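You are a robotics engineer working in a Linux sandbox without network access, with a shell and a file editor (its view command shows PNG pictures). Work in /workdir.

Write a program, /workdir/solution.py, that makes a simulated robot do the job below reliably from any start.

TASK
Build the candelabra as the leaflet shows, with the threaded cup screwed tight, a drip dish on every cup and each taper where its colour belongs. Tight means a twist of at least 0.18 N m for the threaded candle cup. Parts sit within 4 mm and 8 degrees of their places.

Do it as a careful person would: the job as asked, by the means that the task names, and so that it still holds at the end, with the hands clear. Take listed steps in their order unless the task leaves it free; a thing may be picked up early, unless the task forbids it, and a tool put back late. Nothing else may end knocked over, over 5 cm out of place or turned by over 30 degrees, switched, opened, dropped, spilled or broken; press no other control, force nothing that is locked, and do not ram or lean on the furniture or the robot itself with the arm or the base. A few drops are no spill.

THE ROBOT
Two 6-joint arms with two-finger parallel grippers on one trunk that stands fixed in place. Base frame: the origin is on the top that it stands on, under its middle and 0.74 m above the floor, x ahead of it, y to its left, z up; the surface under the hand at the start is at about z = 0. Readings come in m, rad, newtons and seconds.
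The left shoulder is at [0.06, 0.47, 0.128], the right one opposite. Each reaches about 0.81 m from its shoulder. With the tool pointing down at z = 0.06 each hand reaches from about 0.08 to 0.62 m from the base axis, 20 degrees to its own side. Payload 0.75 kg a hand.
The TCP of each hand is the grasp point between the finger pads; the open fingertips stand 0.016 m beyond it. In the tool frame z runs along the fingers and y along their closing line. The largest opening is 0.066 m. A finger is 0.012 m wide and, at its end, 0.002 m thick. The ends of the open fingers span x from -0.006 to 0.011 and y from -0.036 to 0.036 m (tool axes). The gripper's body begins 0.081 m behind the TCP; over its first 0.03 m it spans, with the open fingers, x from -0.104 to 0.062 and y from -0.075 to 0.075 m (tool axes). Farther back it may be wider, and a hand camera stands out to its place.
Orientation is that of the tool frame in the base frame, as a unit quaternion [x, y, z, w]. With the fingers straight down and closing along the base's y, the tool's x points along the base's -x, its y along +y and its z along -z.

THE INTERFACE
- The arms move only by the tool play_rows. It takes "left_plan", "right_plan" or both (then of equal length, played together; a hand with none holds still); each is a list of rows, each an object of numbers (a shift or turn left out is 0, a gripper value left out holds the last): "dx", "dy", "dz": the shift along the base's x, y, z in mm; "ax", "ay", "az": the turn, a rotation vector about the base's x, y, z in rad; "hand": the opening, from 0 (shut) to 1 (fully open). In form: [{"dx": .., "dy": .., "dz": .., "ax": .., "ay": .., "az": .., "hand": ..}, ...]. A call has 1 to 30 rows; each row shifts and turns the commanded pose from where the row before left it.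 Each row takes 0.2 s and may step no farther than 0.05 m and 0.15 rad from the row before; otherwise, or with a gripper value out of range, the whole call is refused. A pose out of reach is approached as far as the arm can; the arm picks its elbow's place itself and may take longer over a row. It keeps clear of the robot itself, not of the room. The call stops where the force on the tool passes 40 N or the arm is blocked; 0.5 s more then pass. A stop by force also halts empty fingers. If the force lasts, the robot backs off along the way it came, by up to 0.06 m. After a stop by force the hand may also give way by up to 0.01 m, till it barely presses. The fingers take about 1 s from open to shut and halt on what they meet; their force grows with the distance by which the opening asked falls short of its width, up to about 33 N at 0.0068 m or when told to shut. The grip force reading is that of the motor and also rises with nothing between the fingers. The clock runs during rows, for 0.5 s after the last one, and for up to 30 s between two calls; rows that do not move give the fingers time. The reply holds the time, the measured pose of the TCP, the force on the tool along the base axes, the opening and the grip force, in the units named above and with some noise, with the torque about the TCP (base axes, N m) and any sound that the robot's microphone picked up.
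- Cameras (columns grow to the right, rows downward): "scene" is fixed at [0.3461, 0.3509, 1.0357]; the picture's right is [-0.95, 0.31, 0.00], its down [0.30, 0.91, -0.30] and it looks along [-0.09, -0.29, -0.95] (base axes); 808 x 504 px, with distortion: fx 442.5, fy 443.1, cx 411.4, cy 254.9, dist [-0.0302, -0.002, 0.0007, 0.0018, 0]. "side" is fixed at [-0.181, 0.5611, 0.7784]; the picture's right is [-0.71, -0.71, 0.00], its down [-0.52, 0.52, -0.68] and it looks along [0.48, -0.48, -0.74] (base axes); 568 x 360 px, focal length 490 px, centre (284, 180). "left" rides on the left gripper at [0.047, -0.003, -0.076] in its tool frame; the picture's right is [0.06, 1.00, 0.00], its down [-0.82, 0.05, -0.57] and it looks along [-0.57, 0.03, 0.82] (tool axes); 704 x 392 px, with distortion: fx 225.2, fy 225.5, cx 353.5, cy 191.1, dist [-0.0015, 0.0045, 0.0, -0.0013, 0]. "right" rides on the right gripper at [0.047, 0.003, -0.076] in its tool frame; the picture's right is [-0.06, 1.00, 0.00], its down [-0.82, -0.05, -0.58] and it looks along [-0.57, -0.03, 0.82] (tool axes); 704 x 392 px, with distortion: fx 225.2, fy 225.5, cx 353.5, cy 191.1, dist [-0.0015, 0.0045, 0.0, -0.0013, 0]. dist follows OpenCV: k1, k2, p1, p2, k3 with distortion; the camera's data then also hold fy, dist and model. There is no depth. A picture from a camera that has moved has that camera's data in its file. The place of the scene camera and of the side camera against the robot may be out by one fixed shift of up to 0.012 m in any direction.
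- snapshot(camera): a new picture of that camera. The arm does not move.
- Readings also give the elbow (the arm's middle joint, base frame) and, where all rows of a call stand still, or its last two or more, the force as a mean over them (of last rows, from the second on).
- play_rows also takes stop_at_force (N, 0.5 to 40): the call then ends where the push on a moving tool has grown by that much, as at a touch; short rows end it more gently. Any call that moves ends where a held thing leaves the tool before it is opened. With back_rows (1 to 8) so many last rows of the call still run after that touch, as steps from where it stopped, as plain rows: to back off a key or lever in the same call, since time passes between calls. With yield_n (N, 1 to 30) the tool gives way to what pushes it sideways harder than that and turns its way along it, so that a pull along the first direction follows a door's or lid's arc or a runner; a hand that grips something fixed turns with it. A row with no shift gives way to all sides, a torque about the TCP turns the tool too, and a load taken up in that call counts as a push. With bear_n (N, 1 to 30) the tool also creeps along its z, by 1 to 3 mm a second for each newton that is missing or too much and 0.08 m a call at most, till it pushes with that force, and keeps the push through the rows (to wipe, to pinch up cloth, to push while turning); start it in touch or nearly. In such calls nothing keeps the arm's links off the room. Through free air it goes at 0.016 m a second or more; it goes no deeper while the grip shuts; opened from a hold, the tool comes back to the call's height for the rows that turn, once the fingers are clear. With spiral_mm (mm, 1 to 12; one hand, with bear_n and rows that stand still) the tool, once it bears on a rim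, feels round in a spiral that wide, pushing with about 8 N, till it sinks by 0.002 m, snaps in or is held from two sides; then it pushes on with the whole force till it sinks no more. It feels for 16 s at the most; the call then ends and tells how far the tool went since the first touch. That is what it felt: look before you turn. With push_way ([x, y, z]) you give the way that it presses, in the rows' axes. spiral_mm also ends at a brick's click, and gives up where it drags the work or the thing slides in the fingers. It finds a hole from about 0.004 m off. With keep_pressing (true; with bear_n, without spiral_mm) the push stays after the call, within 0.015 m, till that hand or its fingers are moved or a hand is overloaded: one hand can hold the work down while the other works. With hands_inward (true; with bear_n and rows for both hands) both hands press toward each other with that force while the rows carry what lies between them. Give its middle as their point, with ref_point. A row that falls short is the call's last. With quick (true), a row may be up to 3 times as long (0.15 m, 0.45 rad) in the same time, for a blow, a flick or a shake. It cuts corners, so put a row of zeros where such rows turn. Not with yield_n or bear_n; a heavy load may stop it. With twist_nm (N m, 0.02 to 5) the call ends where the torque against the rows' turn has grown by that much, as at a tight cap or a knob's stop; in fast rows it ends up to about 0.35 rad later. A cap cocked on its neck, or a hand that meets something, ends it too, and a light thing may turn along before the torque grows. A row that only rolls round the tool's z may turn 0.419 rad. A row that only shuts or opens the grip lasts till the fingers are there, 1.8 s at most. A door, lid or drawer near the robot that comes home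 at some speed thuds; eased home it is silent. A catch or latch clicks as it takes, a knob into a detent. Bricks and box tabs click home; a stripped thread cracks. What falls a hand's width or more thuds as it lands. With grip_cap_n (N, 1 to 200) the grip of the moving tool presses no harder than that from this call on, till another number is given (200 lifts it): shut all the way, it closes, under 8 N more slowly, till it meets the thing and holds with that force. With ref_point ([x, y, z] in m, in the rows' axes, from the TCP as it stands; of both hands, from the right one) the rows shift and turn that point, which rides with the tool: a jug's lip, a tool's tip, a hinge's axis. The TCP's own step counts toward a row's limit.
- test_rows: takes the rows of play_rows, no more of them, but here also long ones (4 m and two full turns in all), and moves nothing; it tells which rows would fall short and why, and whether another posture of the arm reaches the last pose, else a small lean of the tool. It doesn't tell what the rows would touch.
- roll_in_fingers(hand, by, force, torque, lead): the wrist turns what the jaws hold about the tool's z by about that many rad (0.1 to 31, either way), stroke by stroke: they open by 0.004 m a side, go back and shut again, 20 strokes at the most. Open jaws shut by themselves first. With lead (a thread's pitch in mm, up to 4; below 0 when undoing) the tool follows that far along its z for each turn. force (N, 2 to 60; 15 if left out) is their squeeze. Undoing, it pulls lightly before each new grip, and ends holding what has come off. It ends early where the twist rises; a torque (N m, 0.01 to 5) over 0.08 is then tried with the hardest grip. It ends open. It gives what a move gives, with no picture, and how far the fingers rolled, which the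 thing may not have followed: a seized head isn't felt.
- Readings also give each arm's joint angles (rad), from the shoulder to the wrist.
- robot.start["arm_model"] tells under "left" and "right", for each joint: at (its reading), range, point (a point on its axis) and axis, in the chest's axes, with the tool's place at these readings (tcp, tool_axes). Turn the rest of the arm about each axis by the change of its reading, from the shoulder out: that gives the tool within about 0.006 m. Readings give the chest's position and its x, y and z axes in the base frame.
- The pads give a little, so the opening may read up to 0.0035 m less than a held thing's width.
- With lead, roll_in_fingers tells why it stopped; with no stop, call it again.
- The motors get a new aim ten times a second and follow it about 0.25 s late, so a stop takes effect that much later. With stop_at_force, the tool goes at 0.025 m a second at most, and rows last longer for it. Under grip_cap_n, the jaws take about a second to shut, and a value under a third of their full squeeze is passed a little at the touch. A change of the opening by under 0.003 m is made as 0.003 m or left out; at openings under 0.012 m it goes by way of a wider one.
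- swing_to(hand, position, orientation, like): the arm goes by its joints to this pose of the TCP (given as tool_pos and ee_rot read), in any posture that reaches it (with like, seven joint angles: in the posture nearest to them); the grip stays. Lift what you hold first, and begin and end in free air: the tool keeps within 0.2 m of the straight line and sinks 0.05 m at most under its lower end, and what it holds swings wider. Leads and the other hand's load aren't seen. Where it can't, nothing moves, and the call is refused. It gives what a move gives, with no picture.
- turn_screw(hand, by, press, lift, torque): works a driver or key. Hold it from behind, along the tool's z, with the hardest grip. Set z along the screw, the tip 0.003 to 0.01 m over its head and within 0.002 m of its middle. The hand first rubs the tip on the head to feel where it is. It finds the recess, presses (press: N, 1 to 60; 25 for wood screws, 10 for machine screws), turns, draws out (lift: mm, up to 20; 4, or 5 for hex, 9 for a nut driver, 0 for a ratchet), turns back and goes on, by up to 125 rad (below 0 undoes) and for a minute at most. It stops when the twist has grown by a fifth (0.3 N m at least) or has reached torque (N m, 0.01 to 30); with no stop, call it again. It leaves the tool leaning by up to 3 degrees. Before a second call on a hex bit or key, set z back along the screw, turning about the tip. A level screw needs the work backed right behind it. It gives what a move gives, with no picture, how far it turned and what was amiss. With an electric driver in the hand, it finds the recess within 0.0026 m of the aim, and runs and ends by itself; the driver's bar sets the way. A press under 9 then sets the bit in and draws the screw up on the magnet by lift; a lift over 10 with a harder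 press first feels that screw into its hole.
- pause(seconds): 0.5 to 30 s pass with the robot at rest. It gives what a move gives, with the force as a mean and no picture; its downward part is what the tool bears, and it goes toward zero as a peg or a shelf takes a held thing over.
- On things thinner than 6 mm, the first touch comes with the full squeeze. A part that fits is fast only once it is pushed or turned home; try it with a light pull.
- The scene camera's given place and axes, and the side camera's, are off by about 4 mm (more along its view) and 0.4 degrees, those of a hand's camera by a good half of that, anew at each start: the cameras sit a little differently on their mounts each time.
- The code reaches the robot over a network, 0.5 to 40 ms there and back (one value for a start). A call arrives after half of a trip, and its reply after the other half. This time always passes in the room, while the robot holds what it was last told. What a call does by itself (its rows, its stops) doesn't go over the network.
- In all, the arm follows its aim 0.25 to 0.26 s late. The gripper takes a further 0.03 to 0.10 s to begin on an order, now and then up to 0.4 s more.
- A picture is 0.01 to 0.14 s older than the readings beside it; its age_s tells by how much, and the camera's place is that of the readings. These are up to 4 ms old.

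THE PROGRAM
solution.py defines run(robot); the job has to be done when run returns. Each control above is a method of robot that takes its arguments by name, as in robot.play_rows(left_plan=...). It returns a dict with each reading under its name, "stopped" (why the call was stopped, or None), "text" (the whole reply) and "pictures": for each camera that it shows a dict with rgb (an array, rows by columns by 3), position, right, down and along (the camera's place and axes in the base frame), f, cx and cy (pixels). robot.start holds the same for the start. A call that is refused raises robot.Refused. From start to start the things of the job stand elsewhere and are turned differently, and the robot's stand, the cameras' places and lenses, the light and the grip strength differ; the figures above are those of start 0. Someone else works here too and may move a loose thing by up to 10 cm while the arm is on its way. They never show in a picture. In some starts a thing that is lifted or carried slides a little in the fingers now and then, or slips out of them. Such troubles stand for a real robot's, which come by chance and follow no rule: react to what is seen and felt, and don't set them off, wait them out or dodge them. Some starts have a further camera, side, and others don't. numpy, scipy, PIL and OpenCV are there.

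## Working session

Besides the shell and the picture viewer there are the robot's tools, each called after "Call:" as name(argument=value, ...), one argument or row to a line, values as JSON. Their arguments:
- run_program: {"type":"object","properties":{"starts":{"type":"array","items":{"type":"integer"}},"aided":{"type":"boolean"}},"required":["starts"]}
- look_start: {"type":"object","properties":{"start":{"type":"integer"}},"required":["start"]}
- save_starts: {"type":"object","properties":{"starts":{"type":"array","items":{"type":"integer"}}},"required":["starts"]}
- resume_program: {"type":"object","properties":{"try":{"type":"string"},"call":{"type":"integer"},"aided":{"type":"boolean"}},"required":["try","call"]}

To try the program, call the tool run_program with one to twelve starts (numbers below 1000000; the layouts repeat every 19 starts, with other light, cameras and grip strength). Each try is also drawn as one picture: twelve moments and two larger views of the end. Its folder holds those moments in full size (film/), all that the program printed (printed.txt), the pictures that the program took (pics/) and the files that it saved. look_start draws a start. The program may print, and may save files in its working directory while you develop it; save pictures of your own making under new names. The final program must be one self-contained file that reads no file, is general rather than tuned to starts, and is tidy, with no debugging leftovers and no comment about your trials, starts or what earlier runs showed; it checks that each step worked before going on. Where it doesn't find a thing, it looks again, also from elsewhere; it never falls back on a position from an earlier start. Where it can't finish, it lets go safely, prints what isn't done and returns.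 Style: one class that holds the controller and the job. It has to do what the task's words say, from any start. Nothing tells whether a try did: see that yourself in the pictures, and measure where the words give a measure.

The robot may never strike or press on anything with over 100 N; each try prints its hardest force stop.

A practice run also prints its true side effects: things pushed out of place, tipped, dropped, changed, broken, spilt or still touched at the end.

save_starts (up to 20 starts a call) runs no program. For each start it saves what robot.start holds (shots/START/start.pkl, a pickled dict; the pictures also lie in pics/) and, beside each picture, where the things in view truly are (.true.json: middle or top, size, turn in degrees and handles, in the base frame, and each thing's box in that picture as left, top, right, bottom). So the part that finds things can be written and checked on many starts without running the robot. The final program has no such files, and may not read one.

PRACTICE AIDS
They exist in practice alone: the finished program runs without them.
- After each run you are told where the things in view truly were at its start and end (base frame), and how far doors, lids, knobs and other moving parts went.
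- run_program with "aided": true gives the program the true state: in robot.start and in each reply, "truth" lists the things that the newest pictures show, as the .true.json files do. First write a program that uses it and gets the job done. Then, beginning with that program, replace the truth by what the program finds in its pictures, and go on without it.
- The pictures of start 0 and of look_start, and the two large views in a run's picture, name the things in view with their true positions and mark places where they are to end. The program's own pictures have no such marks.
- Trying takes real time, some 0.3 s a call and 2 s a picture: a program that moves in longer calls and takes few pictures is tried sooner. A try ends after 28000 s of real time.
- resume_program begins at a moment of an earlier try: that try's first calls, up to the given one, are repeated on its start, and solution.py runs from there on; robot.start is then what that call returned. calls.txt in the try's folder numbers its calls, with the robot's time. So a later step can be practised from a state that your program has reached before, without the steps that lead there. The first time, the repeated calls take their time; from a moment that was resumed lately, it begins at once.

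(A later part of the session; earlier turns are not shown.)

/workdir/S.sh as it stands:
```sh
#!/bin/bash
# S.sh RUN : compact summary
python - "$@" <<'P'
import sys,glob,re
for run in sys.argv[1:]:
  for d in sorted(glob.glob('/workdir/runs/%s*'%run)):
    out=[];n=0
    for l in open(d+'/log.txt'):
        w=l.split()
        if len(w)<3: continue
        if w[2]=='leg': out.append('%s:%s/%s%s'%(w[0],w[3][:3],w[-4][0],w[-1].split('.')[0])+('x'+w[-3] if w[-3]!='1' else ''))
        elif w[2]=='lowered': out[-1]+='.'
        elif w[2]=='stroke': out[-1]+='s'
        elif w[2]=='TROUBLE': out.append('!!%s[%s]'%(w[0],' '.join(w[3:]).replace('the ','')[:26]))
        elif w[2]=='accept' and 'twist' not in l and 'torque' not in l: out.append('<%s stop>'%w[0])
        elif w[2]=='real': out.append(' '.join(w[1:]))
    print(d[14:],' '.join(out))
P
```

Call:
run_program(
  starts=[38,39,41,42,43,48,50,51,55,47,53,40],
  aided=true,
)

```text
start 38: the program ran to its end; ended at 944 s after 619 calls; force stops 0; side effects: none; picture: runs/037_start38/film.png
truly, at the start (base frame, m): candelabra foot middle [0.247, 0.074, 0.085], turned 178.0 degrees; long candelabra arm middle [0.21, 0.311, 0.023], turned 92.0 degrees; china bead middle [0.28, -0.084, 0.012], turned 81.0 degrees; short candelabra arm middle [0.311, 0.356, 0.023], turned 103.0 degrees; china collar middle [0.414, 0.423, 0.005], turned 61.0 degrees; drip dish middle [0.221, -0.255, 0.006], turned -142.0 degrees; blue taper middle [0.412, -0.07, 0.068], turned 1.0 degrees; drip dish middle [0.523, -0.263, 0.006], turned 21.0 degrees; blue taper middle [0.414, -0.226, 0.068], turned 1.0 degrees; drip dish middle [0.318, -0.284, 0.006], turned 135.0 degrees; pink taper middle [0.414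, -0.278, 0.068], turned 1.0 degrees; drip dish middle [0.434, 0.024, 0.006], turned 142.0 degrees; pink taper middle [0.413, -0.122, 0.068], turned 1.0 degrees; drip dish middle [0.24, -0.166, 0.006], turned 106.0 degrees; cream taper middle [0.413, -0.174, 0.068], turned 1.0 degrees; threaded candle cup middle [0.404, 0.301, 0.019], turned 146.0 degrees
truly, at the end (base frame, m): candelabra foot middle [0.249, 0.073, 0.085], turned 175.0 degrees; long candelabra arm middle [0.249, 0.073, 0.111], turned 175.0 degrees; china bead middle [0.249, 0.074, 0.118], turned 106.0 degrees; short candelabra arm middle [0.249, 0.073, 0.153], turned 85.0 degrees; china collar middle [0.249, 0.073, 0.153], turned -47.0 degrees; drip dish middle [0.25, 0.072, 0.183], turned 173.0 degrees; blue taper middle [0.139, 0.084, 0.172], turned 113.0 degrees; drip dish middle [0.358, 0.062, 0.113], turned 45.0 degrees; blue taper middle [0.358, 0.062, 0.172], turned 76.0 degrees; drip dish middle [0.241, -0.006, 0.155], turned 179.0 degrees; pink taper middle [0.256, 0.152, 0.214], turned -15.0 degrees; drip dish middle [0.138, 0.083, 0.114], turned 157.0 degrees; pink taper middle [0.241, -0.007, 0.214], turned 45.0 degrees; drip dish middle [0.256, 0.152, 0.155], turned 111.0 degrees; cream taper middle [0.249, 0.073, 0.242], turned 95.0 degrees; threaded candle cup middle [0.249, 0.073, 0.181], turned 5.0 degrees
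The candelabra is built.

start 39: the program ran to its end; ended at 1267 s after 798 calls; force stops 0; side effects: none; picture: runs/037_start39/film.png
truly, at the start (base frame, m): candelabra foot middle [0.329, 0.085, 0.085], turned 166.0 degrees; long candelabra arm middle [0.148, 0.156, 0.023], turned -70.0 degrees; china bead middle [0.384, 0.24, 0.012], turned 70.0 degrees; short candelabra arm middle [0.285, 0.288, 0.023], turned -103.0 degrees; china collar middle [0.481, 0.3, 0.005], turned 172.0 degrees; drip dish middle [0.21, -0.204, 0.006], turned 17.0 degrees; blue taper middle [0.42, -0.071, 0.068], turned 0.0 degrees; drip dish middle [0.512, -0.146, 0.006], turned 61.0 degrees; blue taper middle [0.42, -0.227, 0.068], turned 0.0 degrees; drip dish middle [0.185, -0.343, 0.006], turned 174.0 degrees; pink taper middle [0.42, -0.279, 0.068], turned 0.0 degrees; drip dish middle [0.468, 0.029, 0.006], turned -63.0 degrees; pink taper middle [0.42, -0.123, 0.068], turned 0.0 degrees; drip dish middle [0.283, -0.095, 0.006], turned 112.0 degrees; cream taper middle [0.42, -0.175, 0.068], turned 0.0 degrees; threaded candle cup middle [0.47, 0.141, 0.019], turned 139.0 degrees
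truly, at the end (base frame, m): candelabra foot middle [0.329, 0.086, 0.085], turned 167.0 degrees; long candelabra arm middle [0.329, 0.085, 0.111], turned -103.0 degrees; china bead middle [0.329, 0.086, 0.118], turned 106.0 degrees; short candelabra arm middle [0.329, 0.086, 0.153], turned 166.0 degrees; china collar middle [0.328, 0.086, 0.153], turned 136.0 degrees; drip dish middle [0.354, 0.193, 0.114], turned 31.0 degrees; blue taper middle [0.353, 0.193, 0.172], turned 153.0 degrees; drip dish middle [0.251, 0.105, 0.155], turned -170.0 degrees; blue taper middle [0.305, -0.023, 0.172], turned 46.0 degrees; drip dish middle [0.33, 0.085, 0.183], turned 89.0 degrees; pink taper middle [0.407, 0.067, 0.214], turned -13.0 degrees; drip dish middle [0.406, 0.068, 0.155], turned -76.0 degrees; pink taper middle [0.251, 0.104, 0.214], turned 45.0 degrees; drip dish middle [0.306, -0.021, 0.114], turned 180.0 degrees; cream taper middle [0.33, 0.085, 0.242], turned 75.0 degrees; threaded candle cup middle [0.329, 0.086, 0.181], turned 17.0 degrees
Trouble: the dish isn't where it was.
Trouble: the dish isn't where it was.
The candelabra is built.

start 41: the program ran to its end; ended at 865 s after 469 calls; force stops 0; side effects: none; picture: runs/037_start41/film.png
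truly, at the start (base frame, m): candelabra foot middle [0.297, 0.002, 0.085], turned 3.0 degrees; long candelabra arm middle [0.179, 0.248, 0.023], turned 90.0 degrees; china bead middle [0.28, 0.169, 0.012], turned 37.0 degrees; short candelabra arm middle [0.285, 0.327, 0.023], turned 58.0 degrees; china collar middle [0.421, 0.433, 0.005], turned 78.0 degrees; drip dish middle [0.48, 0.027, 0.006], turned 74.0 degrees; blue taper middle [0.42, -0.071, 0.068], turned 0.0 degrees; drip dish middle [0.312, -0.201, 0.006], turned -159.0 degrees; blue taper middle [0.42, -0.227, 0.068], turned 0.0 degrees; drip dish middle [0.594, -0.148, 0.006], turned -112.0 degrees; pink taper middle [0.42, -0.279, 0.068], turned 0.0 degrees; drip dish middle [0.143, -0.089, 0.006], turned -4.0 degrees; pink taper middle [0.42, -0.123, 0.068], turned 0.0 degrees; drip dish middle [0.508, -0.122, 0.006], turned 144.0 degrees; cream taper middle [0.42, -0.175, 0.068], turned 0.0 degrees; threaded candle cup middle [0.412, 0.289, 0.019], turned 72.0 degrees
truly, at the end (base frame, m): candelabra foot middle [0.302, 0.041, 0.085], turned 2.0 degrees; long candelabra arm middle [0.302, 0.041, 0.111], turned 92.0 degrees; china bead middle [0.302, 0.041, 0.118], turned 105.0 degrees; short candelabra arm middle [0.302, 0.041, 0.153], turned 2.0 degrees; china collar middle [0.302, 0.04, 0.153], turned 79.0 degrees; drip dish middle [0.48, 0.027, 0.006], turned 74.0 degrees; blue taper middle [0.42, -0.071, 0.068], turned 0.0 degrees; drip dish middle [0.306, -0.069, 0.114], turned -155.0 degrees; blue taper middle [0.42, -0.227, 0.068], turned 0.0 degrees; drip dish middle [0.382, 0.043, 0.155], turned -69.0 degrees; pink taper middle [0.42, -0.279, 0.068], turned 0.0 degrees; drip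 dish middle [0.299, 0.151, 0.114], turned -2.0 degrees; pink taper middle [0.42, -0.123, 0.068], turned 0.0 degrees; drip dish middle [0.222, 0.037, 0.155], turned 96.0 degrees; cream taper middle [0.42, -0.175, 0.068], turned 0.0 degrees; threaded candle cup middle [0.302, 0.041, 0.181], turned -18.0 degrees
Trouble: no dish can be brought to its place.
Trouble: no dish can be brought to its place.
Trouble: no dish can be brought to its place.
Trouble: no dish can be brought to its place.
Trouble: no dish can be brought to its place.
Trouble: no dish can be brought to its place.
Trouble: no dish can be brought to its place.
Trouble: no dish can be brought to its place.
2125, in run
    else: b=Dev(TAP);MAIN(b)
                     ~~~~^^^
  File "solution.py", line 2139, in MAIN
    def MAIN(b): guard(b);b.build()
                          ~~~~~~~^^
  File "solution.py", line 2074, in build
    self.work()
    ~~~~~~~~~^^
  File "solution.py", line 2041, in work
    self.tried(self.advance)
    ~~~~~~~~~~^^^^^^^^^^^^^^
  File "solution.py", line 2136, in tried
    if s.ntrouble>=8 or TAP.n>1100 and not s.done: raise Abort('too much trouble')
                                                   ^^^^^^^^^^^^^^^^^^^^^^^^^^^^^^^
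<run_path>.Abort: too much trouble

start 42: the program ran to its end; ended at 1110 s after 675 calls; force stops 0; side effects: none; picture: runs/037_start42/film.png
truly, at the start (base frame, m): candelabra foot middle [0.31, 0.072, 0.085], turned -87.0 degrees; long candelabra arm middle [0.122, 0.243, 0.023], turned 165.0 degrees; china bead middle [0.463, 0.358, 0.012], turned -12.0 degrees; short candelabra arm middle [0.299, 0.264, 0.023], turned -94.0 degrees; china collar middle [0.474, 0.179, 0.005], turned -142.0 degrees; drip dish middle [0.296, -0.057, 0.006], turned -166.0 degrees; blue taper middle [0.455, -0.047, 0.068], turned 11.0 degrees; drip dish middle [0.154, 0.137, 0.006], turned 90.0 degrees; blue taper middle [0.486, -0.2, 0.068], turned 11.0 degrees; drip dish middle [0.117, 0.044, 0.006], turned 44.0 degrees; pink taper middle [0.496, -0.251, 0.068], turned 11.0 degrees; drip dish middle [0.24, -0.268, 0.006], turned -113.0 degrees; pink taper middle [0.465, -0.098, 0.068], turned 11.0 degrees; drip dish middle [0.325, -0.313, 0.006], turned 27.0 degrees; cream taper middle [0.476, -0.149, 0.068], turned 11.0 degrees; threaded candle cup middle [0.395, 0.295, 0.019], turned 0.0 degrees
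truly, at the end (base frame, m): candelabra foot middle [0.31, 0.072, 0.085], turned -87.0 degrees; long candelabra arm middle [0.31, 0.072, 0.111], turned -87.0 degrees; china bead middle [0.31, 0.073, 0.118], turned -60.0 degrees; short candelabra arm middle [0.309, 0.072, 0.153], turned 3.0 degrees; china collar middle [0.309, 0.072, 0.153], turned -149.0 degrees; drip dish middle [0.39, 0.077, 0.155], turned -92.0 degrees; blue taper middle [0.305, 0.182, 0.172], turned 95.0 degrees; drip dish middle [0.305, 0.182, 0.113], turned 143.0 degrees; blue taper middle [0.315, -0.038, 0.172], turned 44.0 degrees; drip dish middle [0.309, 0.072, 0.183], turned 23.0 degrees; pink taper middle [0.39, 0.076, 0.214], turned 55.0 degrees; drip dish middle [0.23, 0.067, 0.155], turned -170.0 degrees; pink taper middle [0.229, 0.068, 0.214], turned 24.0 degrees; drip dish middle [0.316, -0.037, 0.114], turned 29.0 degrees; cream taper middle [0.31, 0.072, 0.242], turned 85.0 degrees; threaded candle cup middle [0.31, 0.072, 0.181], turned -158.0 degrees
Trouble: the cup has moved.
Trouble: the cup has moved.
The candelabra is built.

start 43: the program ran to its end; ended at 1193 s after 766 calls; force stops 0; side effects: none; picture: runs/037_start43/film.png
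truly, at the start (base frame, m): candelabra foot middle [0.312, 0.121, 0.085], turned 85.0 degrees; long candelabra arm middle [0.386, 0.312, 0.023], turned -137.0 degrees; china bead middle [0.266, -0.072, 0.012], turned -129.0 degrees; short candelabra arm middle [0.105, 0.162, 0.023], turned -72.0 degrees; china collar middle [0.477, 0.035, 0.005], turned -153.0 degrees; drip dish middle [0.032, -0.132, 0.006], turned -20.0 degrees; blue taper middle [0.441, -0.047, 0.068], turned -6.0 degrees; drip dish middle [0.188, -0.125, 0.006], turned 172.0 degrees; blue taper middle [0.425, -0.202, 0.068], turned -6.0 degrees; drip dish middle [0.166, -0.298, 0.006], turned -159.0 degrees; pink taper middle [0.42, -0.254, 0.068], turned -6.0 degrees; drip dish middle [0.419, -0.427, 0.006], turned 169.0 degrees; pink taper middle [0.436, -0.098, 0.068], turned -6.0 degrees; drip dish middle [0.256, -0.205, 0.006], turned -72.0 degrees; cream taper middle [0.43, -0.15, 0.068], turned -6.0 degrees; threaded candle cup middle [0.431, 0.13, 0.019], turned -123.0 degrees
truly, at the end (base frame, m): candelabra foot middle [0.312, 0.121, 0.085], turned 85.0 degrees; long candelabra arm middle [0.312, 0.121, 0.111], turned -95.0 degrees; china bead middle [0.312, 0.12, 0.118], turned 166.0 degrees; short candelabra arm middle [0.312, 0.121, 0.153], turned -5.0 degrees; china collar middle [0.312, 0.12, 0.153], turned -128.0 degrees; drip dish middle [0.312, 0.121, 0.183], turned -104.0 degrees; blue taper middle [0.322, 0.231, 0.172], turned -2.0 degrees; drip dish middle [0.322, 0.23, 0.114], turned -105.0 degrees; blue taper middle [0.302, 0.011, 0.172], turned 28.0 degrees; drip dish middle [0.39, 0.115, 0.155], turned -145.0 degrees; pink taper middle [0.391, 0.115, 0.214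], turned 78.0 degrees; drip dish middle [0.302, 0.012, 0.113], turned -86.0 degrees; pink taper middle [0.232, 0.128, 0.214], turned -60.0 degrees; drip dish middle [0.232, 0.129, 0.155], turned -58.0 degrees; cream taper middle [0.311, 0.121, 0.242], turned 99.0 degrees; threaded candle cup middle [0.312, 0.121, 0.181], turned 169.0 degrees
Trouble: the bead isn't where it was.
The candelabra is built.

start 48: the program ran to its end; ended at 1114 s after 711 calls; force stops 0; side effects: none; picture: runs/037_start48/film.png
truly, at the start (base frame, m): candelabra foot middle [0.282, -0.007, 0.085], turned -20.0 degrees; long candelabra arm middle [0.369, 0.199, 0.023], turned -11.0 degrees; china bead middle [0.407, 0.449, 0.012], turned 153.0 degrees; short candelabra arm middle [0.119, 0.177, 0.023], turned 107.0 degrees; china collar middle [0.273, 0.34, 0.005], turned 166.0 degrees; drip dish middle [0.53, -0.045, 0.006], turned 118.0 degrees; blue taper middle [0.42, -0.069, 0.068], turned -2.0 degrees; drip dish middle [0.112, -0.007, 0.006], turned -27.0 degrees; blue taper middle [0.414, -0.225, 0.068], turned -2.0 degrees; drip dish middle [0.132, -0.099, 0.006], turned 119.0 degrees; pink taper middle [0.413, -0.277, 0.068], turned -2.0 degrees; drip dish middle [0.439, 0.058, 0.006], turned 36.0 degrees; pink taper middle [0.418, -0.121, 0.068], turned -2.0 degrees; drip dish middle [0.485, -0.381, 0.006], turned -173.0 degrees; cream taper middle [0.416, -0.173, 0.068], turned -2.0 degrees; threaded candle cup middle [0.424, 0.34, 0.019], turned 112.0 degrees
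truly, at the end (base frame, m): candelabra foot middle [0.286, 0.031, 0.085], turned -21.0 degrees; long candelabra arm middle [0.286, 0.032, 0.111], turned -111.0 degrees; china bead middle [0.286, 0.032, 0.118], turned 111.0 degrees; short candelabra arm middle [0.286, 0.031, 0.153], turned 159.0 degrees; china collar middle [0.285, 0.032, 0.153], turned 75.0 degrees; drip dish middle [0.212, 0.06, 0.155], turned 98.0 degrees; blue taper middle [0.324, 0.134, 0.172], turned -23.0 degrees; drip dish middle [0.286, 0.031, 0.183], turned -68.0 degrees; blue taper middle [0.247, -0.072, 0.172], turned 58.0 degrees; drip dish middle [0.361, 0.003, 0.155], turned 103.0 degrees; pink taper middle [0.361, 0.003, 0.214], turned 3.0 degrees; drip dish middle [0.325, 0.135, 0.114], turned 64.0 degrees; pink taper middle [0.211, 0.059, 0.214], turned 19.0 degrees; drip dish middle [0.247, -0.071, 0.114], turned -103.0 degrees; cream taper middle [0.286, 0.031, 0.242], turned 77.0 degrees; threaded candle cup middle [0.286, 0.031, 0.181], turned 12.0 degrees
The candelabra is built.

start 50: the program ran to its end; ended at 1045 s after 664 calls; force stops 0; side effects: none; picture: runs/037_start50/film.png
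truly, at the start (base frame, m): candelabra foot middle [0.366, 0.061, 0.085], turned 13.0 degrees; long candelabra arm middle [0.249, 0.325, 0.023], turned -92.0 degrees; china bead middle [0.416, 0.382, 0.012], turned 119.0 degrees; short candelabra arm middle [0.327, 0.294, 0.023], turned -90.0 degrees; china collar middle [0.449, 0.21, 0.005], turned -178.0 degrees; drip dish middle [0.093, 0.011, 0.006], turned 78.0 degrees; blue taper middle [0.42, -0.071, 0.068], turned 0.0 degrees; drip dish middle [0.521, -0.065, 0.006], turned 108.0 degrees; blue taper middle [0.42, -0.227, 0.068], turned 0.0 degrees; drip dish middle [0.224, -0.161, 0.006], turned 119.0 degrees; pink taper middle [0.42, -0.279, 0.068], turned 0.0 degrees; drip dish middle [0.276, -0.259, 0.006], turned -84.0 degrees; pink taper middle [0.42, -0.123, 0.068], turned 0.0 degrees; drip dish middle [0.633, -0.189, 0.006], turned 132.0 degrees; cream taper middle [0.42, -0.175, 0.068], turned 0.0 degrees; threaded candle cup middle [0.097, 0.232, 0.019], turned 130.0 degrees
truly, at the end (base frame, m): candelabra foot middle [0.366, 0.061, 0.085], turned 13.0 degrees; long candelabra arm middle [0.367, 0.061, 0.111], turned -168.0 degrees; china bead middle [0.366, 0.061, 0.118], turned 62.0 degrees; short candelabra arm middle [0.366, 0.061, 0.153], turned -77.0 degrees; china collar middle [0.366, 0.06, 0.153], turned 173.0 degrees; drip dish middle [0.348, 0.138, 0.155], turned -169.0 degrees; blue taper middle [0.259, 0.037, 0.172], turned 2.0 degrees; drip dish middle [0.366, 0.06, 0.183], turned 81.0 degrees; blue taper middle [0.474, 0.084, 0.172], turned 33.0 degrees; drip dish middle [0.474, 0.083, 0.114], turned 119.0 degrees; pink taper middle [0.348, 0.139, 0.214], turned -167.0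 degrees; drip dish middle [0.384, -0.018, 0.155], turned -142.0 degrees; pink taper middle [0.384, -0.018, 0.214], turned -17.0 degrees; drip dish middle [0.26, 0.037, 0.113], turned 177.0 degrees; cream taper middle [0.366, 0.061, 0.242], turned -37.0 degrees; threaded candle cup middle [0.366, 0.061, 0.181], turned 158.0 degrees
The candelabra is built.

start 51: the program ran to its end; ended at 1479 s after 849 calls; force stops 0; side effects: none; picture: runs/037_start51/film.png
truly, at the start (base frame, m): candelabra foot middle [0.322, 0.117, 0.085], turned -80.0 degrees; long candelabra arm middle [0.248, 0.443, 0.023], turned 86.0 degrees; china bead middle [0.435, 0.112, 0.012], turned -2.0 degrees; short candelabra arm middle [0.315, 0.335, 0.023], turned -90.0 degrees; china collar middle [0.18, 0.27, 0.005], turned -71.0 degrees; drip dish middle [0.159, 0.104, 0.006], turned -14.0 degrees; blue taper middle [0.346, -0.027, 0.068], turned 20.0 degrees; drip dish middle [0.172, -0.147, 0.006], turned -154.0 degrees; blue taper middle [0.399, -0.174, 0.068], turned 20.0 degrees; drip dish middle [0.542, -0.223, 0.006], turned -59.0 degrees; pink taper middle [0.417, -0.223, 0.068], turned 20.0 degrees; drip dish middle [0.544, -0.084, 0.006], turned 61.0 degrees; pink taper middle [0.364, -0.076, 0.068], turned 20.0 degrees; drip dish middle [0.176, -0.296, 0.006], turned -17.0 degrees; cream taper middle [0.381, -0.125, 0.068], turned 20.0 degrees; threaded candle cup middle [0.405, 0.411, 0.019], turned 157.0 degrees
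truly, at the end (base frame, m): candelabra foot middle [0.321, 0.116, 0.085], turned -81.0 degrees; long candelabra arm middle [0.321, 0.116, 0.111], turned -171.0 degrees; china bead middle [0.321, 0.116, 0.118], turned -33.0 degrees; short candelabra arm middle [0.321, 0.116, 0.153], turned -80.0 degrees; china collar middle [0.322, 0.116, 0.153], turned 10.0 degrees; drip dish middle [0.212, 0.098, 0.114], turned -15.0 degrees; blue taper middle [0.212, 0.099, 0.172], turned 81.0 degrees; drip dish middle [0.429, 0.134, 0.113], turned -145.0 degrees; blue taper middle [0.429, 0.134, 0.172], turned 60.0 degrees; drip dish middle [0.308, 0.195, 0.155], turned 95.0 degrees; pink taper middle [0.307, 0.195, 0.214], turned 69.0 degrees; drip dish middle [0.335, 0.036, 0.155], turned 103.0 degrees; pink taper middle [0.335, 0.037, 0.214], turned 51.0 degrees; drip dish middle [0.321, 0.116, 0.183], turned -109.0 degrees; cream taper middle [0.322, 0.116, 0.242], turned -21.0 degrees; threaded candle cup middle [0.321, 0.116, 0.181], turned 130.0 degrees
Trouble: the cup isn't where it was.
Trouble: the cup isn't where it was.
Trouble: the cup has moved.
The candelabra is built.

start 55: the program ran to its end; ended at 1376 s after 797 calls; force stops 0; side effects: none; picture: runs/037_start55/film.png
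truly, at the start (base frame, m): candelabra foot middle [0.172, 0.038, 0.085], turned -174.0 degrees; long candelabra arm middle [0.418, 0.381, 0.023], turned -88.0 degrees; china bead middle [0.274, 0.372, 0.012], turned -156.0 degrees; short candelabra arm middle [0.224, 0.223, 0.023], turned 30.0 degrees; china collar middle [0.352, 0.106, 0.005], turned 109.0 degrees; drip dish middle [0.059, -0.212, 0.006], turned -144.0 degrees; blue taper middle [0.365, 0.011, 0.068], turned 1.0 degrees; drip dish middle [0.071, -0.111, 0.006], turned 8.0 degrees; blue taper middle [0.367, -0.145, 0.068], turned 1.0 degrees; drip dish middle [0.49, -0.185, 0.006], turned 80.0 degrees; pink taper middle [0.368, -0.197, 0.068], turned 1.0 degrees; drip dish middle [0.185, -0.136, 0.006], turned -30.0 degrees; pink taper middle [0.366, -0.041, 0.068], turned 1.0 degrees; drip dish middle [0.386, -0.287, 0.006], turned -26.0 degrees; cream taper middle [0.367, -0.093, 0.068], turned 1.0 degrees; threaded candle cup middle [0.398, 0.196, 0.019], turned -146.0 degrees
truly, at the end (base frame, m): candelabra foot middle [0.214, 0.037, 0.085], turned -174.0 degrees; long candelabra arm middle [0.214, 0.038, 0.111], turned 95.0 degrees; china bead middle [0.213, 0.038, 0.118], turned -151.0 degrees; short candelabra arm middle [0.214, 0.038, 0.153], turned 5.0 degrees; china collar middle [0.214, 0.038, 0.153], turned 54.0 degrees; drip dish middle [0.204, 0.146, 0.114], turned 70.0 degrees; blue taper middle [0.204, 0.147, 0.172], turned 5.0 degrees; drip dish middle [0.214, 0.038, 0.183], turned -35.0 degrees; blue taper middle [0.225, -0.072, 0.172], turned 46.0 degrees; drip dish middle [0.224, -0.072, 0.113], turned 145.0 degrees; pink taper middle [0.293, 0.044, 0.214], turned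 27.0 degrees; drip dish middle [0.134, 0.03, 0.155], turned 10.0 degrees; pink taper middle [0.134, 0.031, 0.214], turned -44.0 degrees; drip dish middle [0.293, 0.045, 0.155], turned -112.0 degrees; cream taper middle [0.214, 0.037, 0.242], turned -13.0 degrees; threaded candle cup middle [0.214, 0.037, 0.181], turned -23.0 degrees
Trouble: the foot isn't where it was.
Trouble: the taper can't be lined up.
The candelabra is built.

start 47: the program ran to its end; ended at 1126 s after 688 calls; force stops 0; side effects: none; picture: runs/037_start47/film.png
truly, at the start (base frame, m): candelabra foot middle [0.312, -0.057, 0.085], turned 85.0 degrees; long candelabra arm middle [0.125, 0.24, 0.023], turned -105.0 degrees; china bead middle [0.443, 0.061, 0.012], turned -31.0 degrees; short candelabra arm middle [0.419, 0.267, 0.023], turned -26.0 degrees; china collar middle [0.165, -0.083, 0.005], turned -9.0 degrees; drip dish middle [0.28, -0.31, 0.006], turned -173.0 degrees; blue taper middle [0.45, -0.187, 0.068], turned -2.0 degrees; drip dish middle [0.159, -0.216, 0.006], turned 90.0 degrees; blue taper middle [0.444, -0.343, 0.068], turned -2.0 degrees; drip dish middle [0.345, -0.219, 0.006], turned -126.0 degrees; pink taper middle [0.442, -0.395, 0.068], turned -2.0 degrees; drip dish middle [0.258, -0.432, 0.006], turned -172.0 degrees; pink taper middle [0.448, -0.239, 0.068], turned -2.0 degrees; drip dish middle [0.448, -0.046, 0.006], turned 82.0 degrees; cream taper middle [0.446, -0.291, 0.068], turned -2.0 degrees; threaded candle cup middle [0.116, 0.022, 0.019], turned -66.0 degrees
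truly, at the end (base frame, m): candelabra foot middle [0.31, -0.054, 0.085], turned 82.0 degrees; long candelabra arm middle [0.31, -0.054, 0.111], turned -12.0 degrees; china bead middle [0.311, -0.053, 0.118], turned -71.0 degrees; short candelabra arm middle [0.311, -0.054, 0.153], turned -101.0 degrees; china collar middle [0.311, -0.055, 0.153], turned -58.0 degrees; drip dish middle [0.419, -0.077, 0.114], turned 125.0 degrees; blue taper middle [0.419, -0.077, 0.172], turned 106.0 degrees; drip dish middle [0.326, 0.023, 0.155], turned -33.0 degrees; blue taper middle [0.203, -0.033, 0.172], turned 115.0 degrees; drip dish middle [0.204, -0.032, 0.114], turned -55.0 degrees; pink taper middle [0.326, 0.024, 0.214], turned 17.0 degrees; drip dish middle [0.297, -0.133, 0.155], turned -33.0 degrees; pink taper middle [0.296, -0.134, 0.214], turned 16.0 degrees; drip dish middle [0.31, -0.054, 0.183], turned 110.0 degrees; cream taper middle [0.311, -0.054, 0.242], turned -13.0 degrees; threaded candle cup middle [0.31, -0.054, 0.181], turned -33.0 degrees
Trouble: the short arm isn't where it was.
Trouble: the dish slipped out of the fingers.
The candelabra is built.

start 53: the program ran to its end; ended at 1197 s after 728 calls; force stops 0; side effects: none; picture: runs/037_start53/film.png
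truly, at the start (base frame, m): candelabra foot middle [0.362, 0.079, 0.085], turned -90.0 degrees; long candelabra arm middle [0.127, 0.325, 0.023], turned 170.0 degrees; china bead middle [0.485, 0.072, 0.012], turned -152.0 degrees; short candelabra arm middle [0.32, 0.272, 0.023], turned -73.0 degrees; china collar middle [0.448, 0.394, 0.005], turned 86.0 degrees; drip dish middle [0.302, -0.123, 0.006], turned 13.0 degrees; blue taper middle [0.407, -0.031, 0.068], turned -6.0 degrees; drip dish middle [0.236, 0.02, 0.006], turned 157.0 degrees; blue taper middle [0.39, -0.186, 0.068], turned -6.0 degrees; drip dish middle [0.148, 0.098, 0.006], turned 87.0 degrees; pink taper middle [0.384, -0.238, 0.068], turned -6.0 degrees; drip dish middle [0.481, -0.28, 0.006], turned 79.0 degrees; pink taper middle [0.402, -0.083, 0.068], turned -6.0 degrees; drip dish middle [0.348, -0.398, 0.006], turned -135.0 degrees; cream taper middle [0.396, -0.135, 0.068], turned -6.0 degrees; threaded candle cup middle [0.354, 0.443, 0.019], turned -17.0 degrees
truly, at the end (base frame, m): candelabra foot middle [0.362, 0.079, 0.085], turned -90.0 degrees; long candelabra arm middle [0.362, 0.079, 0.111], turned 0.0 degrees; china bead middle [0.361, 0.079, 0.118], turned -151.0 degrees; short candelabra arm middle [0.362, 0.079, 0.153], turned -91.0 degrees; china collar middle [0.362, 0.079, 0.153], turned 19.0 degrees; drip dish middle [0.251, 0.08, 0.114], turned 46.0 degrees; blue taper middle [0.251, 0.08, 0.172], turned 73.0 degrees; drip dish middle [0.362, 0.158, 0.155], turned -24.0 degrees; blue taper middle [0.471, 0.079, 0.172], turned 72.0 degrees; drip dish middle [0.471, 0.079, 0.114], turned 149.0 degrees; pink taper middle [0.362, 0.159, 0.214], turned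 31.0 degrees; drip dish middle [0.362, -0.001, 0.155], turned 60.0 degrees; pink taper middle [0.361, -0.002, 0.214], turned -16.0 degrees; drip dish middle [0.362, 0.078, 0.183], turned -166.0 degrees; cream taper middle [0.362, 0.079, 0.242], turned -36.0 degrees; threaded candle cup middle [0.362, 0.079, 0.181], turned 31.0 degrees
Trouble: the dish slipped out of the fingers.
The candelabra is built.

start 40: the program ran to its end; ended at 1065 s after 690 calls; force stops 0; side effects: none; picture: runs/037_start40/film.png
truly, at the start (base frame, m): candelabra foot middle [0.279, 0.058, 0.085], turned 9.0 degrees; long candelabra arm middle [0.303, 0.345, 0.023], turned -4.0 degrees; china bead middle [0.118, 0.264, 0.012], turned -80.0 degrees; short candelabra arm middle [0.411, 0.15, 0.023], turned -92.0 degrees; china collar middle [0.321, 0.477, 0.005], turned -28.0 degrees; drip dish middle [0.333, 0.229, 0.006], turned 40.0 degrees; blue taper middle [0.419, -0.035, 0.068], turned -4.0 degrees; drip dish middle [0.049, -0.13, 0.006], turned 162.0 degrees; blue taper middle [0.407, -0.191, 0.068], turned -4.0 degrees; drip dish middle [0.251, -0.178, 0.006], turned -34.0 degrees; pink taper middle [0.403, -0.243, 0.068], turned -4.0 degrees; drip dish middle [0.249, -0.307, 0.006], turned 11.0 degrees; pink taper middle [0.415, -0.087, 0.068], turned -4.0 degrees; drip dish middle [0.153, -0.081, 0.006], turned 87.0 degrees; cream taper middle [0.411, -0.139, 0.068], turned -4.0 degrees; threaded candle cup middle [0.163, 0.175, 0.019], turned -165.0 degrees
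truly, at the end (base frame, m): candelabra foot middle [0.279, 0.057, 0.085], turned 8.0 degrees; long candelabra arm middle [0.279, 0.057, 0.111], turned -172.0 degrees; china bead middle [0.279, 0.057, 0.118], turned -22.0 degrees; short candelabra arm middle [0.279, 0.057, 0.153], turned -83.0 degrees; china collar middle [0.279, 0.058, 0.153], turned -38.0 degrees; drip dish middle [0.388, 0.072, 0.113], turned 77.0 degrees; blue taper middle [0.17, 0.041, 0.172], turned 35.0 degrees; drip dish middle [0.279, 0.057, 0.183], turned 79.0 degrees; blue taper middle [0.388, 0.072, 0.172], turned 95.0 degrees; drip dish middle [0.171, 0.041, 0.114], turned 63.0 degrees; pink taper middle [0.289, -0.023, 0.214], turned 35.0 degrees; drip dish middle [0.289, -0.021, 0.155], turned -35.0 degrees; pink taper middle [0.269, 0.137, 0.214], turned 147.0 degrees; drip dish middle [0.268, 0.137, 0.155], turned -165.0 degrees; cream taper middle [0.279, 0.058, 0.242], turned 84.0 degrees; threaded candle cup middle [0.279, 0.057, 0.181], turned 161.0 degrees
The candelabra is built.
```

```bash
cd /workdir && ./S.sh 037; grep -n "prospect\|remedy\|TROUBLE\| leg " runs/037_start41/log.txt | head -80; ls runs/037_start41/chk*; cat a71.py
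```

```text
037_start38 35:lon/l14. 78:bea/l15. 112:sho/l14. 142:col/l15. 168:cup/l34x2 188:cup/l0.sssssssss 265:dis/l27. 297:dis/r26. 335:dis/l27. 372:dis/r14. 407:dis/r26. 443:tap/r39.. 482:tap/r40. 515:tap/r39. 548:tap/r27. 585:tap/r14. 944s real 1900 cpu 110
037_start39 35:lon/l14. 86:bea/l39. 122:sho/l15. 152:col/l15. 175:cup/l10x3 196:cup/l55x2 217:cup/l0.sssssssss 304:dis/l40. 332:dis/r14. 363:dis/r39 !!366[dish isn't where it was] 378:dis/l40. 417:dis/r14x2 !!424[dish isn't where it was] 438:dis/r15x2 458:dis/l26. 495:dis/r39. 530:tap/r39... 607:tap/r40. 647:tap/r26. 690:tap/r14. 719:tap/r14x2 740:tap/l14. 1267s real 2456 cpu 168
037_start40 34:lon/l14. 84:bea/l26. 118:sho/l15. 149:col/l15. 177:cup/l9x3 198:cup/l44x2 220:cup/l0.sssssssss 302:dis/l15. 336:dis/r15. 376:dis/l15. 413:dis/r14. 450:dis/r27. 481:tap/r40.. 527:tap/r39. 564:tap/r14. 598:tap/r14. 627:tap/r14x2 647:tap/l15. 1065s real 2198 cpu 139
037_start41 61:lon/l14. 105:bea/l54x2 127:bea/l26. 161:sho/l15. 189:col/l15. 214:cup/l42x2 234:cup/l0.sssssssss 315:dis/l20. 346:dis/r14. 377:dis/r39. 411:dis/r14. !!446[no dish can be brought to ] !!455[no dish can be brought to ] !!459[no dish can be brought to ] !!461[no dish can be brought to ] !!463[no dish can be brought to ] !!465[no dish can be brought to ] !!467[no dish can be brought to ] !!469[no dish can be brought to ] 790s real 1755 cpu 221
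037_start42 35:lon/l15. 78:bea/l15. 112:sho/l15. 141:col/l15. 168:cup/l44x2 !!174[cup has moved] 179:cup/l31x2 !!182[cup has moved] 185:cup/l45x2 206:cup/l0.sssssssss 288:dis/r14. 320:dis/l15. 356:dis/r26. 394:dis/r45. 425:dis/r45. 454:tap/r39. 488:tap/r14x2 508:tap/l26. 543:tap/r26. 583:tap/r14. 616:tap/r14x2 636:tap/l14. 1110s real 2214 cpu 170
037_start43 35:lon/l15. 77:bea/l15 !!83[bead isn't where it was] 90:bea/r45.... 158:sho/l26. 191:col/l15. 216:cup/l45x2 237:cup/l0.sssssssss 314:dis/l27. 348:dis/r15.. 393:dis/l40. 431:dis/r15x2 454:dis/l15. 490:dis/r40. 526:tap/r15x2 546:tap/r14x2 566:tap/l27. 603:tap/l14. 634:tap/l40. 671:tap/l15. 720:tap/r14. 1193s real 2350 cpu 149
037_start47 70:lon/l26... 127:bea/l27. 162:sho/l26 !!165[short arm isn't where it w] 170:sho/l26. 197:col/r26. 231:cup/l44x3 254:cup/r27x2 280:cup/r0.ssssssss 350:dis/r14. 380:dis/r14. 412:dis/r15 <420 stop> !!420[dish slipped out of finger] 425:dis/r15. 456:dis/r15. 488:dis/l39. 523:tap/r26.. 564:tap/r14. 589:tap/r14. 628:tap/r14. 655:tap/r14. 1126s real 2281 cpu 190
037_start48 63:lon/l14. 108:bea/l15. 143:sho/l14... 187:col/l15. 212:cup/l44x2 231:cup/l0.sssssssss 308:dis/l15. 341:dis/r15. 373:dis/l40... 424:dis/r26. 462:dis/r27. 489:tap/r27. 521:tap/r27. 556:tap/r26. 585:tap/r14. 622:tap/r27x2 641:tap/l26. 1114s real 2261 cpu 170
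037_start50 35:lon/l14. 75:bea/l15. 109:sho/l15. 138:col/l15. 167:cup/l42x2 187:cup/l0.sssssssss 265:dis/l27. 296:dis/r27. 326:dis/l26. 365:dis/r26. 399:dis/r26. 436:tap/r14x2 455:tap/r14x2 475:tap/r39. 514:tap/l14. 554:tap/r14. 587:tap/r26. 617:tap/l15. 1044s real 2080 cpu 134
037_start51 62:lon/l15. 110:bea/r45. 146:sho/l15. 180:col/l15. 206:cup/l0x3 !!209[cup isn't where it was] 218:cup/l48x2 !!222[cup isn't where it was] 289:cup/l51x2 !!293[cup has moved] 297:cup/l28x2 318:cup/l0.sssssssss 395:dis/l14. 425:dis/l27. 457:dis/r15x2 479:dis/l27. 513:dis/r27. 548:dis/r40. 584:tap/r15x2 604:tap/r27x2 624:tap/r40. 653:tap/l25.. 705:tap/r15x2 729:tap/l0. 769:tap/r27. 801:tap/l14. 1479s real 2961 cpu 289
037_start53 66:lon/l0x2 86:lon/l14. 126:bea/l15. 160:sho/l15. 192:col/l15. 215:cup/l46x2 239:cup/l0.sssssssss 320:dis/l15. 351:dis/l27 <359 stop> !!359[dish slipped out of finger] 365:dis/l26. 395:dis/l26. 425:dis/r26. 456:dis/r39. 489:tap/r14x2 509:tap/r14x2 529:tap/r39. 561:tap/l26. 605:tap/r27x2 629:tap/r26. 661:tap/l15. 695:tap/l14. 1197s real 2558 cpu 248
037_start55 100:lon/l14. 145:bea/l14. 180:sho/l27. 209:col/l15. 233:cup/l36x2 254:cup/l0.sssssssss 330:dis/r14. 367:dis/l27. 412:dis/r15 !!428[foot isn't where it was] 460:dis/l27. 498:dis/r27. 529:dis/r27. 559:tap/r19. 589:tap/l15. 632:tap/r26. 665:tap/l26 !!736[taper can't be lined up]. 760:tap/r14. 1376s real 3018 cpu 405
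13:33 82s prospect [0.297, 0.001] 0.00 11.00 14.67
14:33 82s prospect [0.297, 0.001] 1.00 11.00 15.40
15:33 82s prospect [0.297, 0.041] 0.00 0.00 70.04
16:33 82s prospect [0.297, 0.041] 1.00 2.00 71.23
17:33 82s remedy foot [0.297, 0.001, 0.0] [0.297, 0.041, 0.0] 0
28:60 168s prospect [0.301, 0.041] 0.00 0.00 84.28
29:60 168s prospect [0.301, 0.041] 1.00 6.00 38.25
32:61 168s leg long arm left 1 2.14 14.99
67:105 246s leg bead left 2 6.48 54.99
79:127 283s leg bead left 1 1.48 26.96
109:161 321s leg short arm left 1 1.57 15.05
134:189 356s leg collar left 1 1.16 15.01
156:214 389s leg cup left 2 1.18 42.67
168:234 418s leg cup left 1 1.44 0.08
227:315 582s leg dish left 1 5.90 20.11
255:346 621s leg dish right 1 1.17 14.81
281:377 664s leg dish right 1 4.46 39.73
313:411 705s leg dish right 1 3.14 14.83
346:446 748s TROUBLE no dish can be brought to its place
349:450 760s prospect [0.302, 0.041] 0.00 6.00 0
353:454 769s prospect [0.302, 0.04] 0.00 6.00 0
356:455 769s TROUBLE no dish can be brought to its place
359:458 790s prospect [0.302, 0.04] 0.00 6.00 0
362:459 790s TROUBLE no dish can be brought to its place
365:460 790s prospect [0.302, 0.04] 0.00 6.00 0
368:461 790s TROUBLE no dish can be brought to its place
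371:462 790s prospect [0.302, 0.04] 0.00 6.00 0
374:463 790s TROUBLE no dish can be brought to its place
377:464 790s prospect [0.302, 0.04] 0.00 6.00 0
380:465 790s TROUBLE no dish can be brought to its place
383:466 790s prospect [0.302, 0.04] 0.00 6.00 0
386:467 790s TROUBLE no dish can be brought to its place
389:468 790s prospect [0.302, 0.04] 0.00 6.00 0
392:469 790s TROUBLE no dish can be brought to its place
runs/037_start41/chk023.pkl
runs/037_start41/chk032.pkl
runs/037_start41/chk046.pkl
runs/037_start41/chk059.pkl
runs/037_start41/chk060.pkl
runs/037_start41/chk103.pkl
runs/037_start41/chk126.pkl
runs/037_start41/chk159.pkl
runs/037_start41/chk188.pkl
runs/037_start41/chk213.pkl
runs/037_start41/chk233.pkl
runs/037_start41/chk314.pkl
runs/037_start41/chk345.pkl
runs/037_start41/chk376.pkl
runs/037_start41/chk410.pkl
runs/037_start41/chk445.pkl
runs/037_start41/chk446.pkl
runs/037_start41/chk453.pkl
runs/037_start41/chk454.pkl
runs/037_start41/chk455.pkl
runs/037_start41/chk458.pkl
runs/037_start41/chk459.pkl
runs/037_start41/chk460.pkl
runs/037_start41/chk461.pkl
runs/037_start41/chk462.pkl
runs/037_start41/chk463.pkl
runs/037_start41/chk464.pkl
runs/037_start41/chk465.pkl
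runs/037_start41/chk466.pkl
runs/037_start41/chk467.pkl
runs/037_start41/chk468.pkl
# a71.py RUN:chk:kind  - why no route
from a65 import *
def why(b,part,pose,purpose,ob,lift=HOVER,top=6):
    G=grasps_of(part.kind,purpose);rows=[]
    for side,h in enumerate(b.hands):
      for gi,g in enumerate(G):
        tools=pose@spins_of(part.kind)@g.pose
        st=sum(strain(h,b.postures_for(h,shift(0,0,z)@tools)) for z in (0,lift));sl=np.where(tools[:,2,2]<-.45,4*tools[:,2,1]**2,np.inf)
        for k in np.flatnonzero(st+sl<np.inf):
            t=tools[k];sw=np.vstack([placed(shift(0,0,z)@t,hand_spheres(g.opening)) for z in (0,.012,lift/2,lift)])
            links=link_spheres(arm_chain(h.shoulder,arm_angles(h.shoulder,t))[1])
            own=clearance(surface_of(part.kind),placed(inverse(pose),sw),.01);room=clearance(ob,np.vstack([sw,links]),.02);hd=min(headroom(sw)-.2*MM,headroom(sw[sw[:,3]>0])-2*MM)
            rows.append((min(own-2.5*MM,room-3*MM,hd),'%s g%d tilt%.0f az%.0f st%.1f sl%.1f own%.1f room%.1f head%.1f'%(h.name,gi,np.degrees(np.arccos(-t[2,2])),np.degrees(np.arctan2(t[1,2],t[0,2])),st[k],sl[k],own*1e3,room*1e3,hd*1e3)))
    rows.sort(key=lambda r:-r[0]);print(' ',purpose,len(rows),'reachable',sum(r[0]>0 for r in rows),'free')
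    for r in rows[:top]: print('     ',r[1])
if __name__=='__main__':
  for a in sys.argv[1:]:
    run,n,kind=a.split(':');b=chk(run,int(n));L=b.layout();kind=kind.replace('_',' ')
    for p in b.named(kind):
        if p.local is None or b.is_built(p): continue
        P=L[id(p)][1];print(a,np.round(P[:3,3]*1000),P[:3,2]);ob=b.obstacles(L,without=p)
        for pu in ('carry','turn')[int(P[2,2]<.9):]: why(b,p,P,pu,ob)
        st=[s for s in b.steps_left() if s.kind==kind][0];print('  seat');why(b,p,L[id(st.holder)][1]@st.place,'screw' if kind=='cup' else 'carry',ob,st.lift,3)
        print('  stands',[np.round(s[:2,3]*100).astype(int).tolist() for s in b.stands(kind,0,ob)][:14])
```

View /workdir/runs/037_start41/film.png

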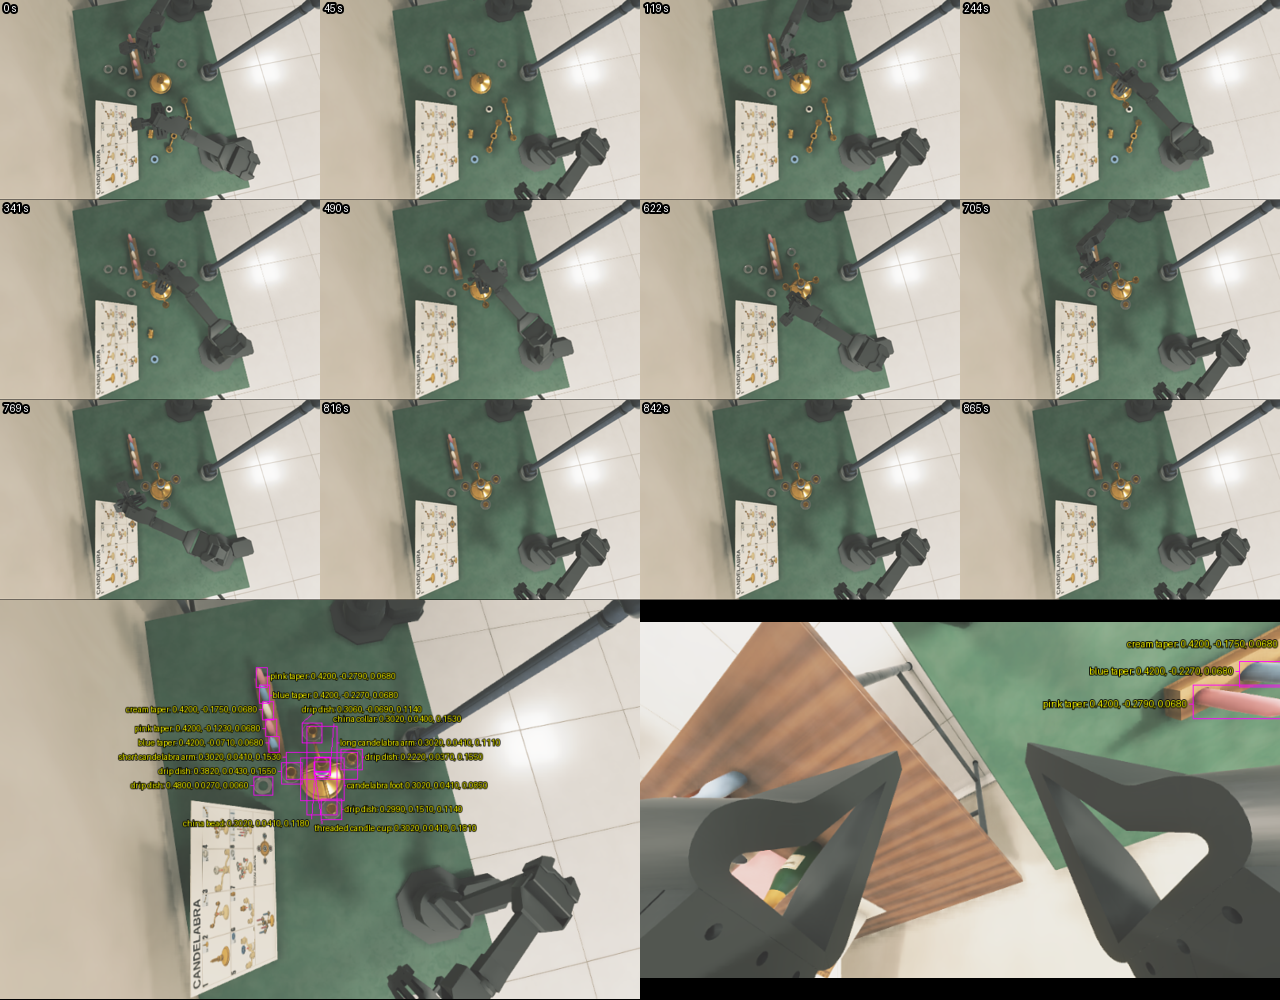

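```bash
cd /workdir && cat a65.py; python a71.py 037_start41:468:dish; python a71.py 037_start41:314:dish 2>&1 | grep -A8 "\[4[78]"; python a71.py 037_start41:60:dish | grep -A5 "\[4[78]"
```

```text
from dv import *
import sys
# why no free way: replay advance() from a checkpoint with a dummy robot up to the first travel
class Stop(Exception): pass
def chk(run,n):
    b=CandelabraBuilder.__new__(CandelabraBuilder);b.__dict__.update(pickle.load(open(rundir(run)+'/chk%03d.pkl'%n,'rb')));return b
def explain(b,hand,goal,opening):
    lay=b.layout();sph=hand_spheres(max(int(hand.gap/MM),opening or 0))
    for thing in b.known():
        if b.lineage(thing)[-1] is hand:
            cloud=moved(inverse(b.pose_of(hand))@b.pose_of(thing),shape_of(thing.kind).cloud[::4]);sph=np.vstack([sph,np.c_[cloud,np.zeros(len(cloud))]])
    for nm,q in(('start',hand.angles),*[(str(k),hand.angles+(goal-hand.angles)*k/5) for k in range(1,5)],('goal',goal)):
        e=hand.joint_errors@b.state[hand.index][:BASE.start];tool,pts,_=arm_chain(hand.shoulder,q+e);g=placed(tool,sph);L=link_spheres(pts)
        near=sorted([(round(clearance(cKDTree(moved(p,shape_of(k).cloud)),np.vstack([g,L]),.1)*1000),k) for k,p in lay.values()]+[(round(clearance(cKDTree(b.arm_shell(b.other(hand))),np.vstack([g,L]),.1)*1000),'other')])[:2]
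        print('  ',nm,q,np.round(tool[:3,3]*1000),'head %.0f body %.0f'%(headroom(g)*1000,body_room(q)*1000),near,'strain %.1f'%strain(hand,q))
if __name__=='__main__':
  for a in sys.argv[1:]:
    run,n=a.split(':');b=chk(run,int(n));print(a)
    def travel(hand,tool,opening=None):
        goal=b.angles_for(hand,tool);t=time.time();w=b.free_way(hand,goal,opening);print(' ',hand.name,'way',w and len(w),'%.1fs'%(time.time()-t),'held',b.part_in(hand) and b.part_in(hand).kind);explain(b,hand,goal,opening);raise Stop
    b.travel=travel;b.recover=b.check_table=b.search=lambda:None
    try: b.advance()
    except Stop: pass
037_start41:468:dish [480.  26.   0.] [-0.01  0.    1.  ]
  carry 116 reachable 0 free
      right g5 tilt46 az110 st3.1 sl0.0 own6.1 room0.8 head0.3
      right g3 tilt27 az79 st1.2 sl0.0 own6.4 room0.5 head1.2
      right g6 tilt52 az110 st2.7 sl0.0 own6.0 room0.3 head0.2
      right g3 tilt27 az89 st2.0 sl0.0 own6.4 room-0.0 head1.2
      left g2 tilt15 az-0 st1.7 sl0.0 own6.4 room-0.2 head2.3
      right g6 tilt52 az90 st1.3 sl0.0 own6.0 room-0.3 head0.1
  turn 283 reachable 0 free
      right g3 tilt45 az110 st3.2 sl0.0 own5.9 room0.9 head1.6
      right g19 tilt45 az110 st3.2 sl0.0 own5.4 room0.7 head-1.6
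      right g2 tilt45 az110 st3.2 sl0.0 own6.1 room0.5 head0.3
      right g5 tilt55 az110 st2.7 sl0.0 own5.8 room0.3 head-0.7
      right g18 tilt45 az110 st3.2 sl0.0 own6.1 room1.0 head-2.8
      right g17 tilt35 az80 st1.6 sl0.0 own5.6 room-0.2 head3.5
  seat
  carry 193 reachable 193 free
      right g3 tilt27 az62 st0.4 sl0.0 own6.6 room14.3 head178.5
      left g3 tilt27 az-27 st0.6 sl0.0 own6.6 room14.3 head178.3
      left g3 tilt27 az-118 st0.4 sl0.0 own6.6 room14.3 head178.6
  stands [[54, 0], [18, -12], [14, -6], [38, 26], [28, -20], [16, 16], [18, -18], [48, 2], [38, 32], [54, -36], [32, 30], [28, -26]]
037_start41:314:dish [479.  27.  -0.] [-0.  0.  1.]
  carry 116 reachable 1 free
      right g3 tilt27 az79 st1.2 sl0.0 own6.4 room3.0 head1.1
      left g2 tilt15 az-40 st0.7 sl0.0 own6.5 room0.9 head2.2
      right g5 tilt46 az110 st3.1 sl0.0 own6.1 room0.5 head0.2
      right g6 tilt52 az110 st2.7 sl0.0 own6.0 room0.1 head0.1
      right g3 tilt27 az89 st2.0 sl0.0 own6.4 room0.0 head1.2
      left g2 tilt15 az-0 st1.6 sl0.0 own6.4 room-0.0 head2.2
  turn 284 reachable 0 free
--
  stands [[54, 0], [16, 16], [48, 2], [38, 26], [54, -36], [12, 10], [12, 4], [24, -14], [32, 28], [52, -42], [38, 32], [44, -42]]
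037_start41:314:dish [ 507. -121.   -0.] [-0.  0.  1.]
  carry 145 reachable 36 free
      right g1 tilt0 az-37 st1.4 sl0.0 own6.4 room13.2 head3.7
      right g1 tilt0 az-37 st1.5 sl0.0 own6.2 room11.5 head3.7
      right g1 tilt0 az-37 st1.6 sl0.0 own6.2 room11.8 head3.7
      right g1 tilt0 az-37 st1.4 sl0.0 own6.2 room8.2 head3.6
      right g1 tilt0 az-37 st1.4 sl0.0 own6.1 room8.7 head3.7
      right g1 tilt0 az-37 st1.3 sl0.0 own6.3 room9.8 head3.6
037_start41:60:dish [479.  27.  -0.] [-0.  0.  1.]
  carry 116 reachable 20 free
      left g0 tilt20 az-10 st1.6 sl0.0 own6.1 room12.0 head2.7
      left g0 tilt20 az-0 st1.6 sl0.0 own6.1 room12.1 head2.7
      left g0 tilt20 az-20 st1.8 sl0.0 own6.1 room13.5 head2.7
      left g0 tilt20 az-30 st2.5 sl0.0 own6.1 room10.7 head2.6
--
  stands [[54, 0], [26, -10], [48, 2], [38, 18], [54, -36], [32, -10], [14, 4], [22, -16], [40, 12], [52, -42], [32, 24], [44, -42]]
037_start41:60:dish [ 507. -121.    0.] [-0.  0.  1.]
  carry 145 reachable 35 free
      right g1 tilt0 az-34 st1.4 sl0.0 own6.4 room13.4 head3.8
      right g1 tilt0 az-34 st1.3 sl0.0 own6.3 room9.6 head3.8
      right g1 tilt0 az-34 st1.3 sl0.0 own6.2 room7.6 head3.8
```

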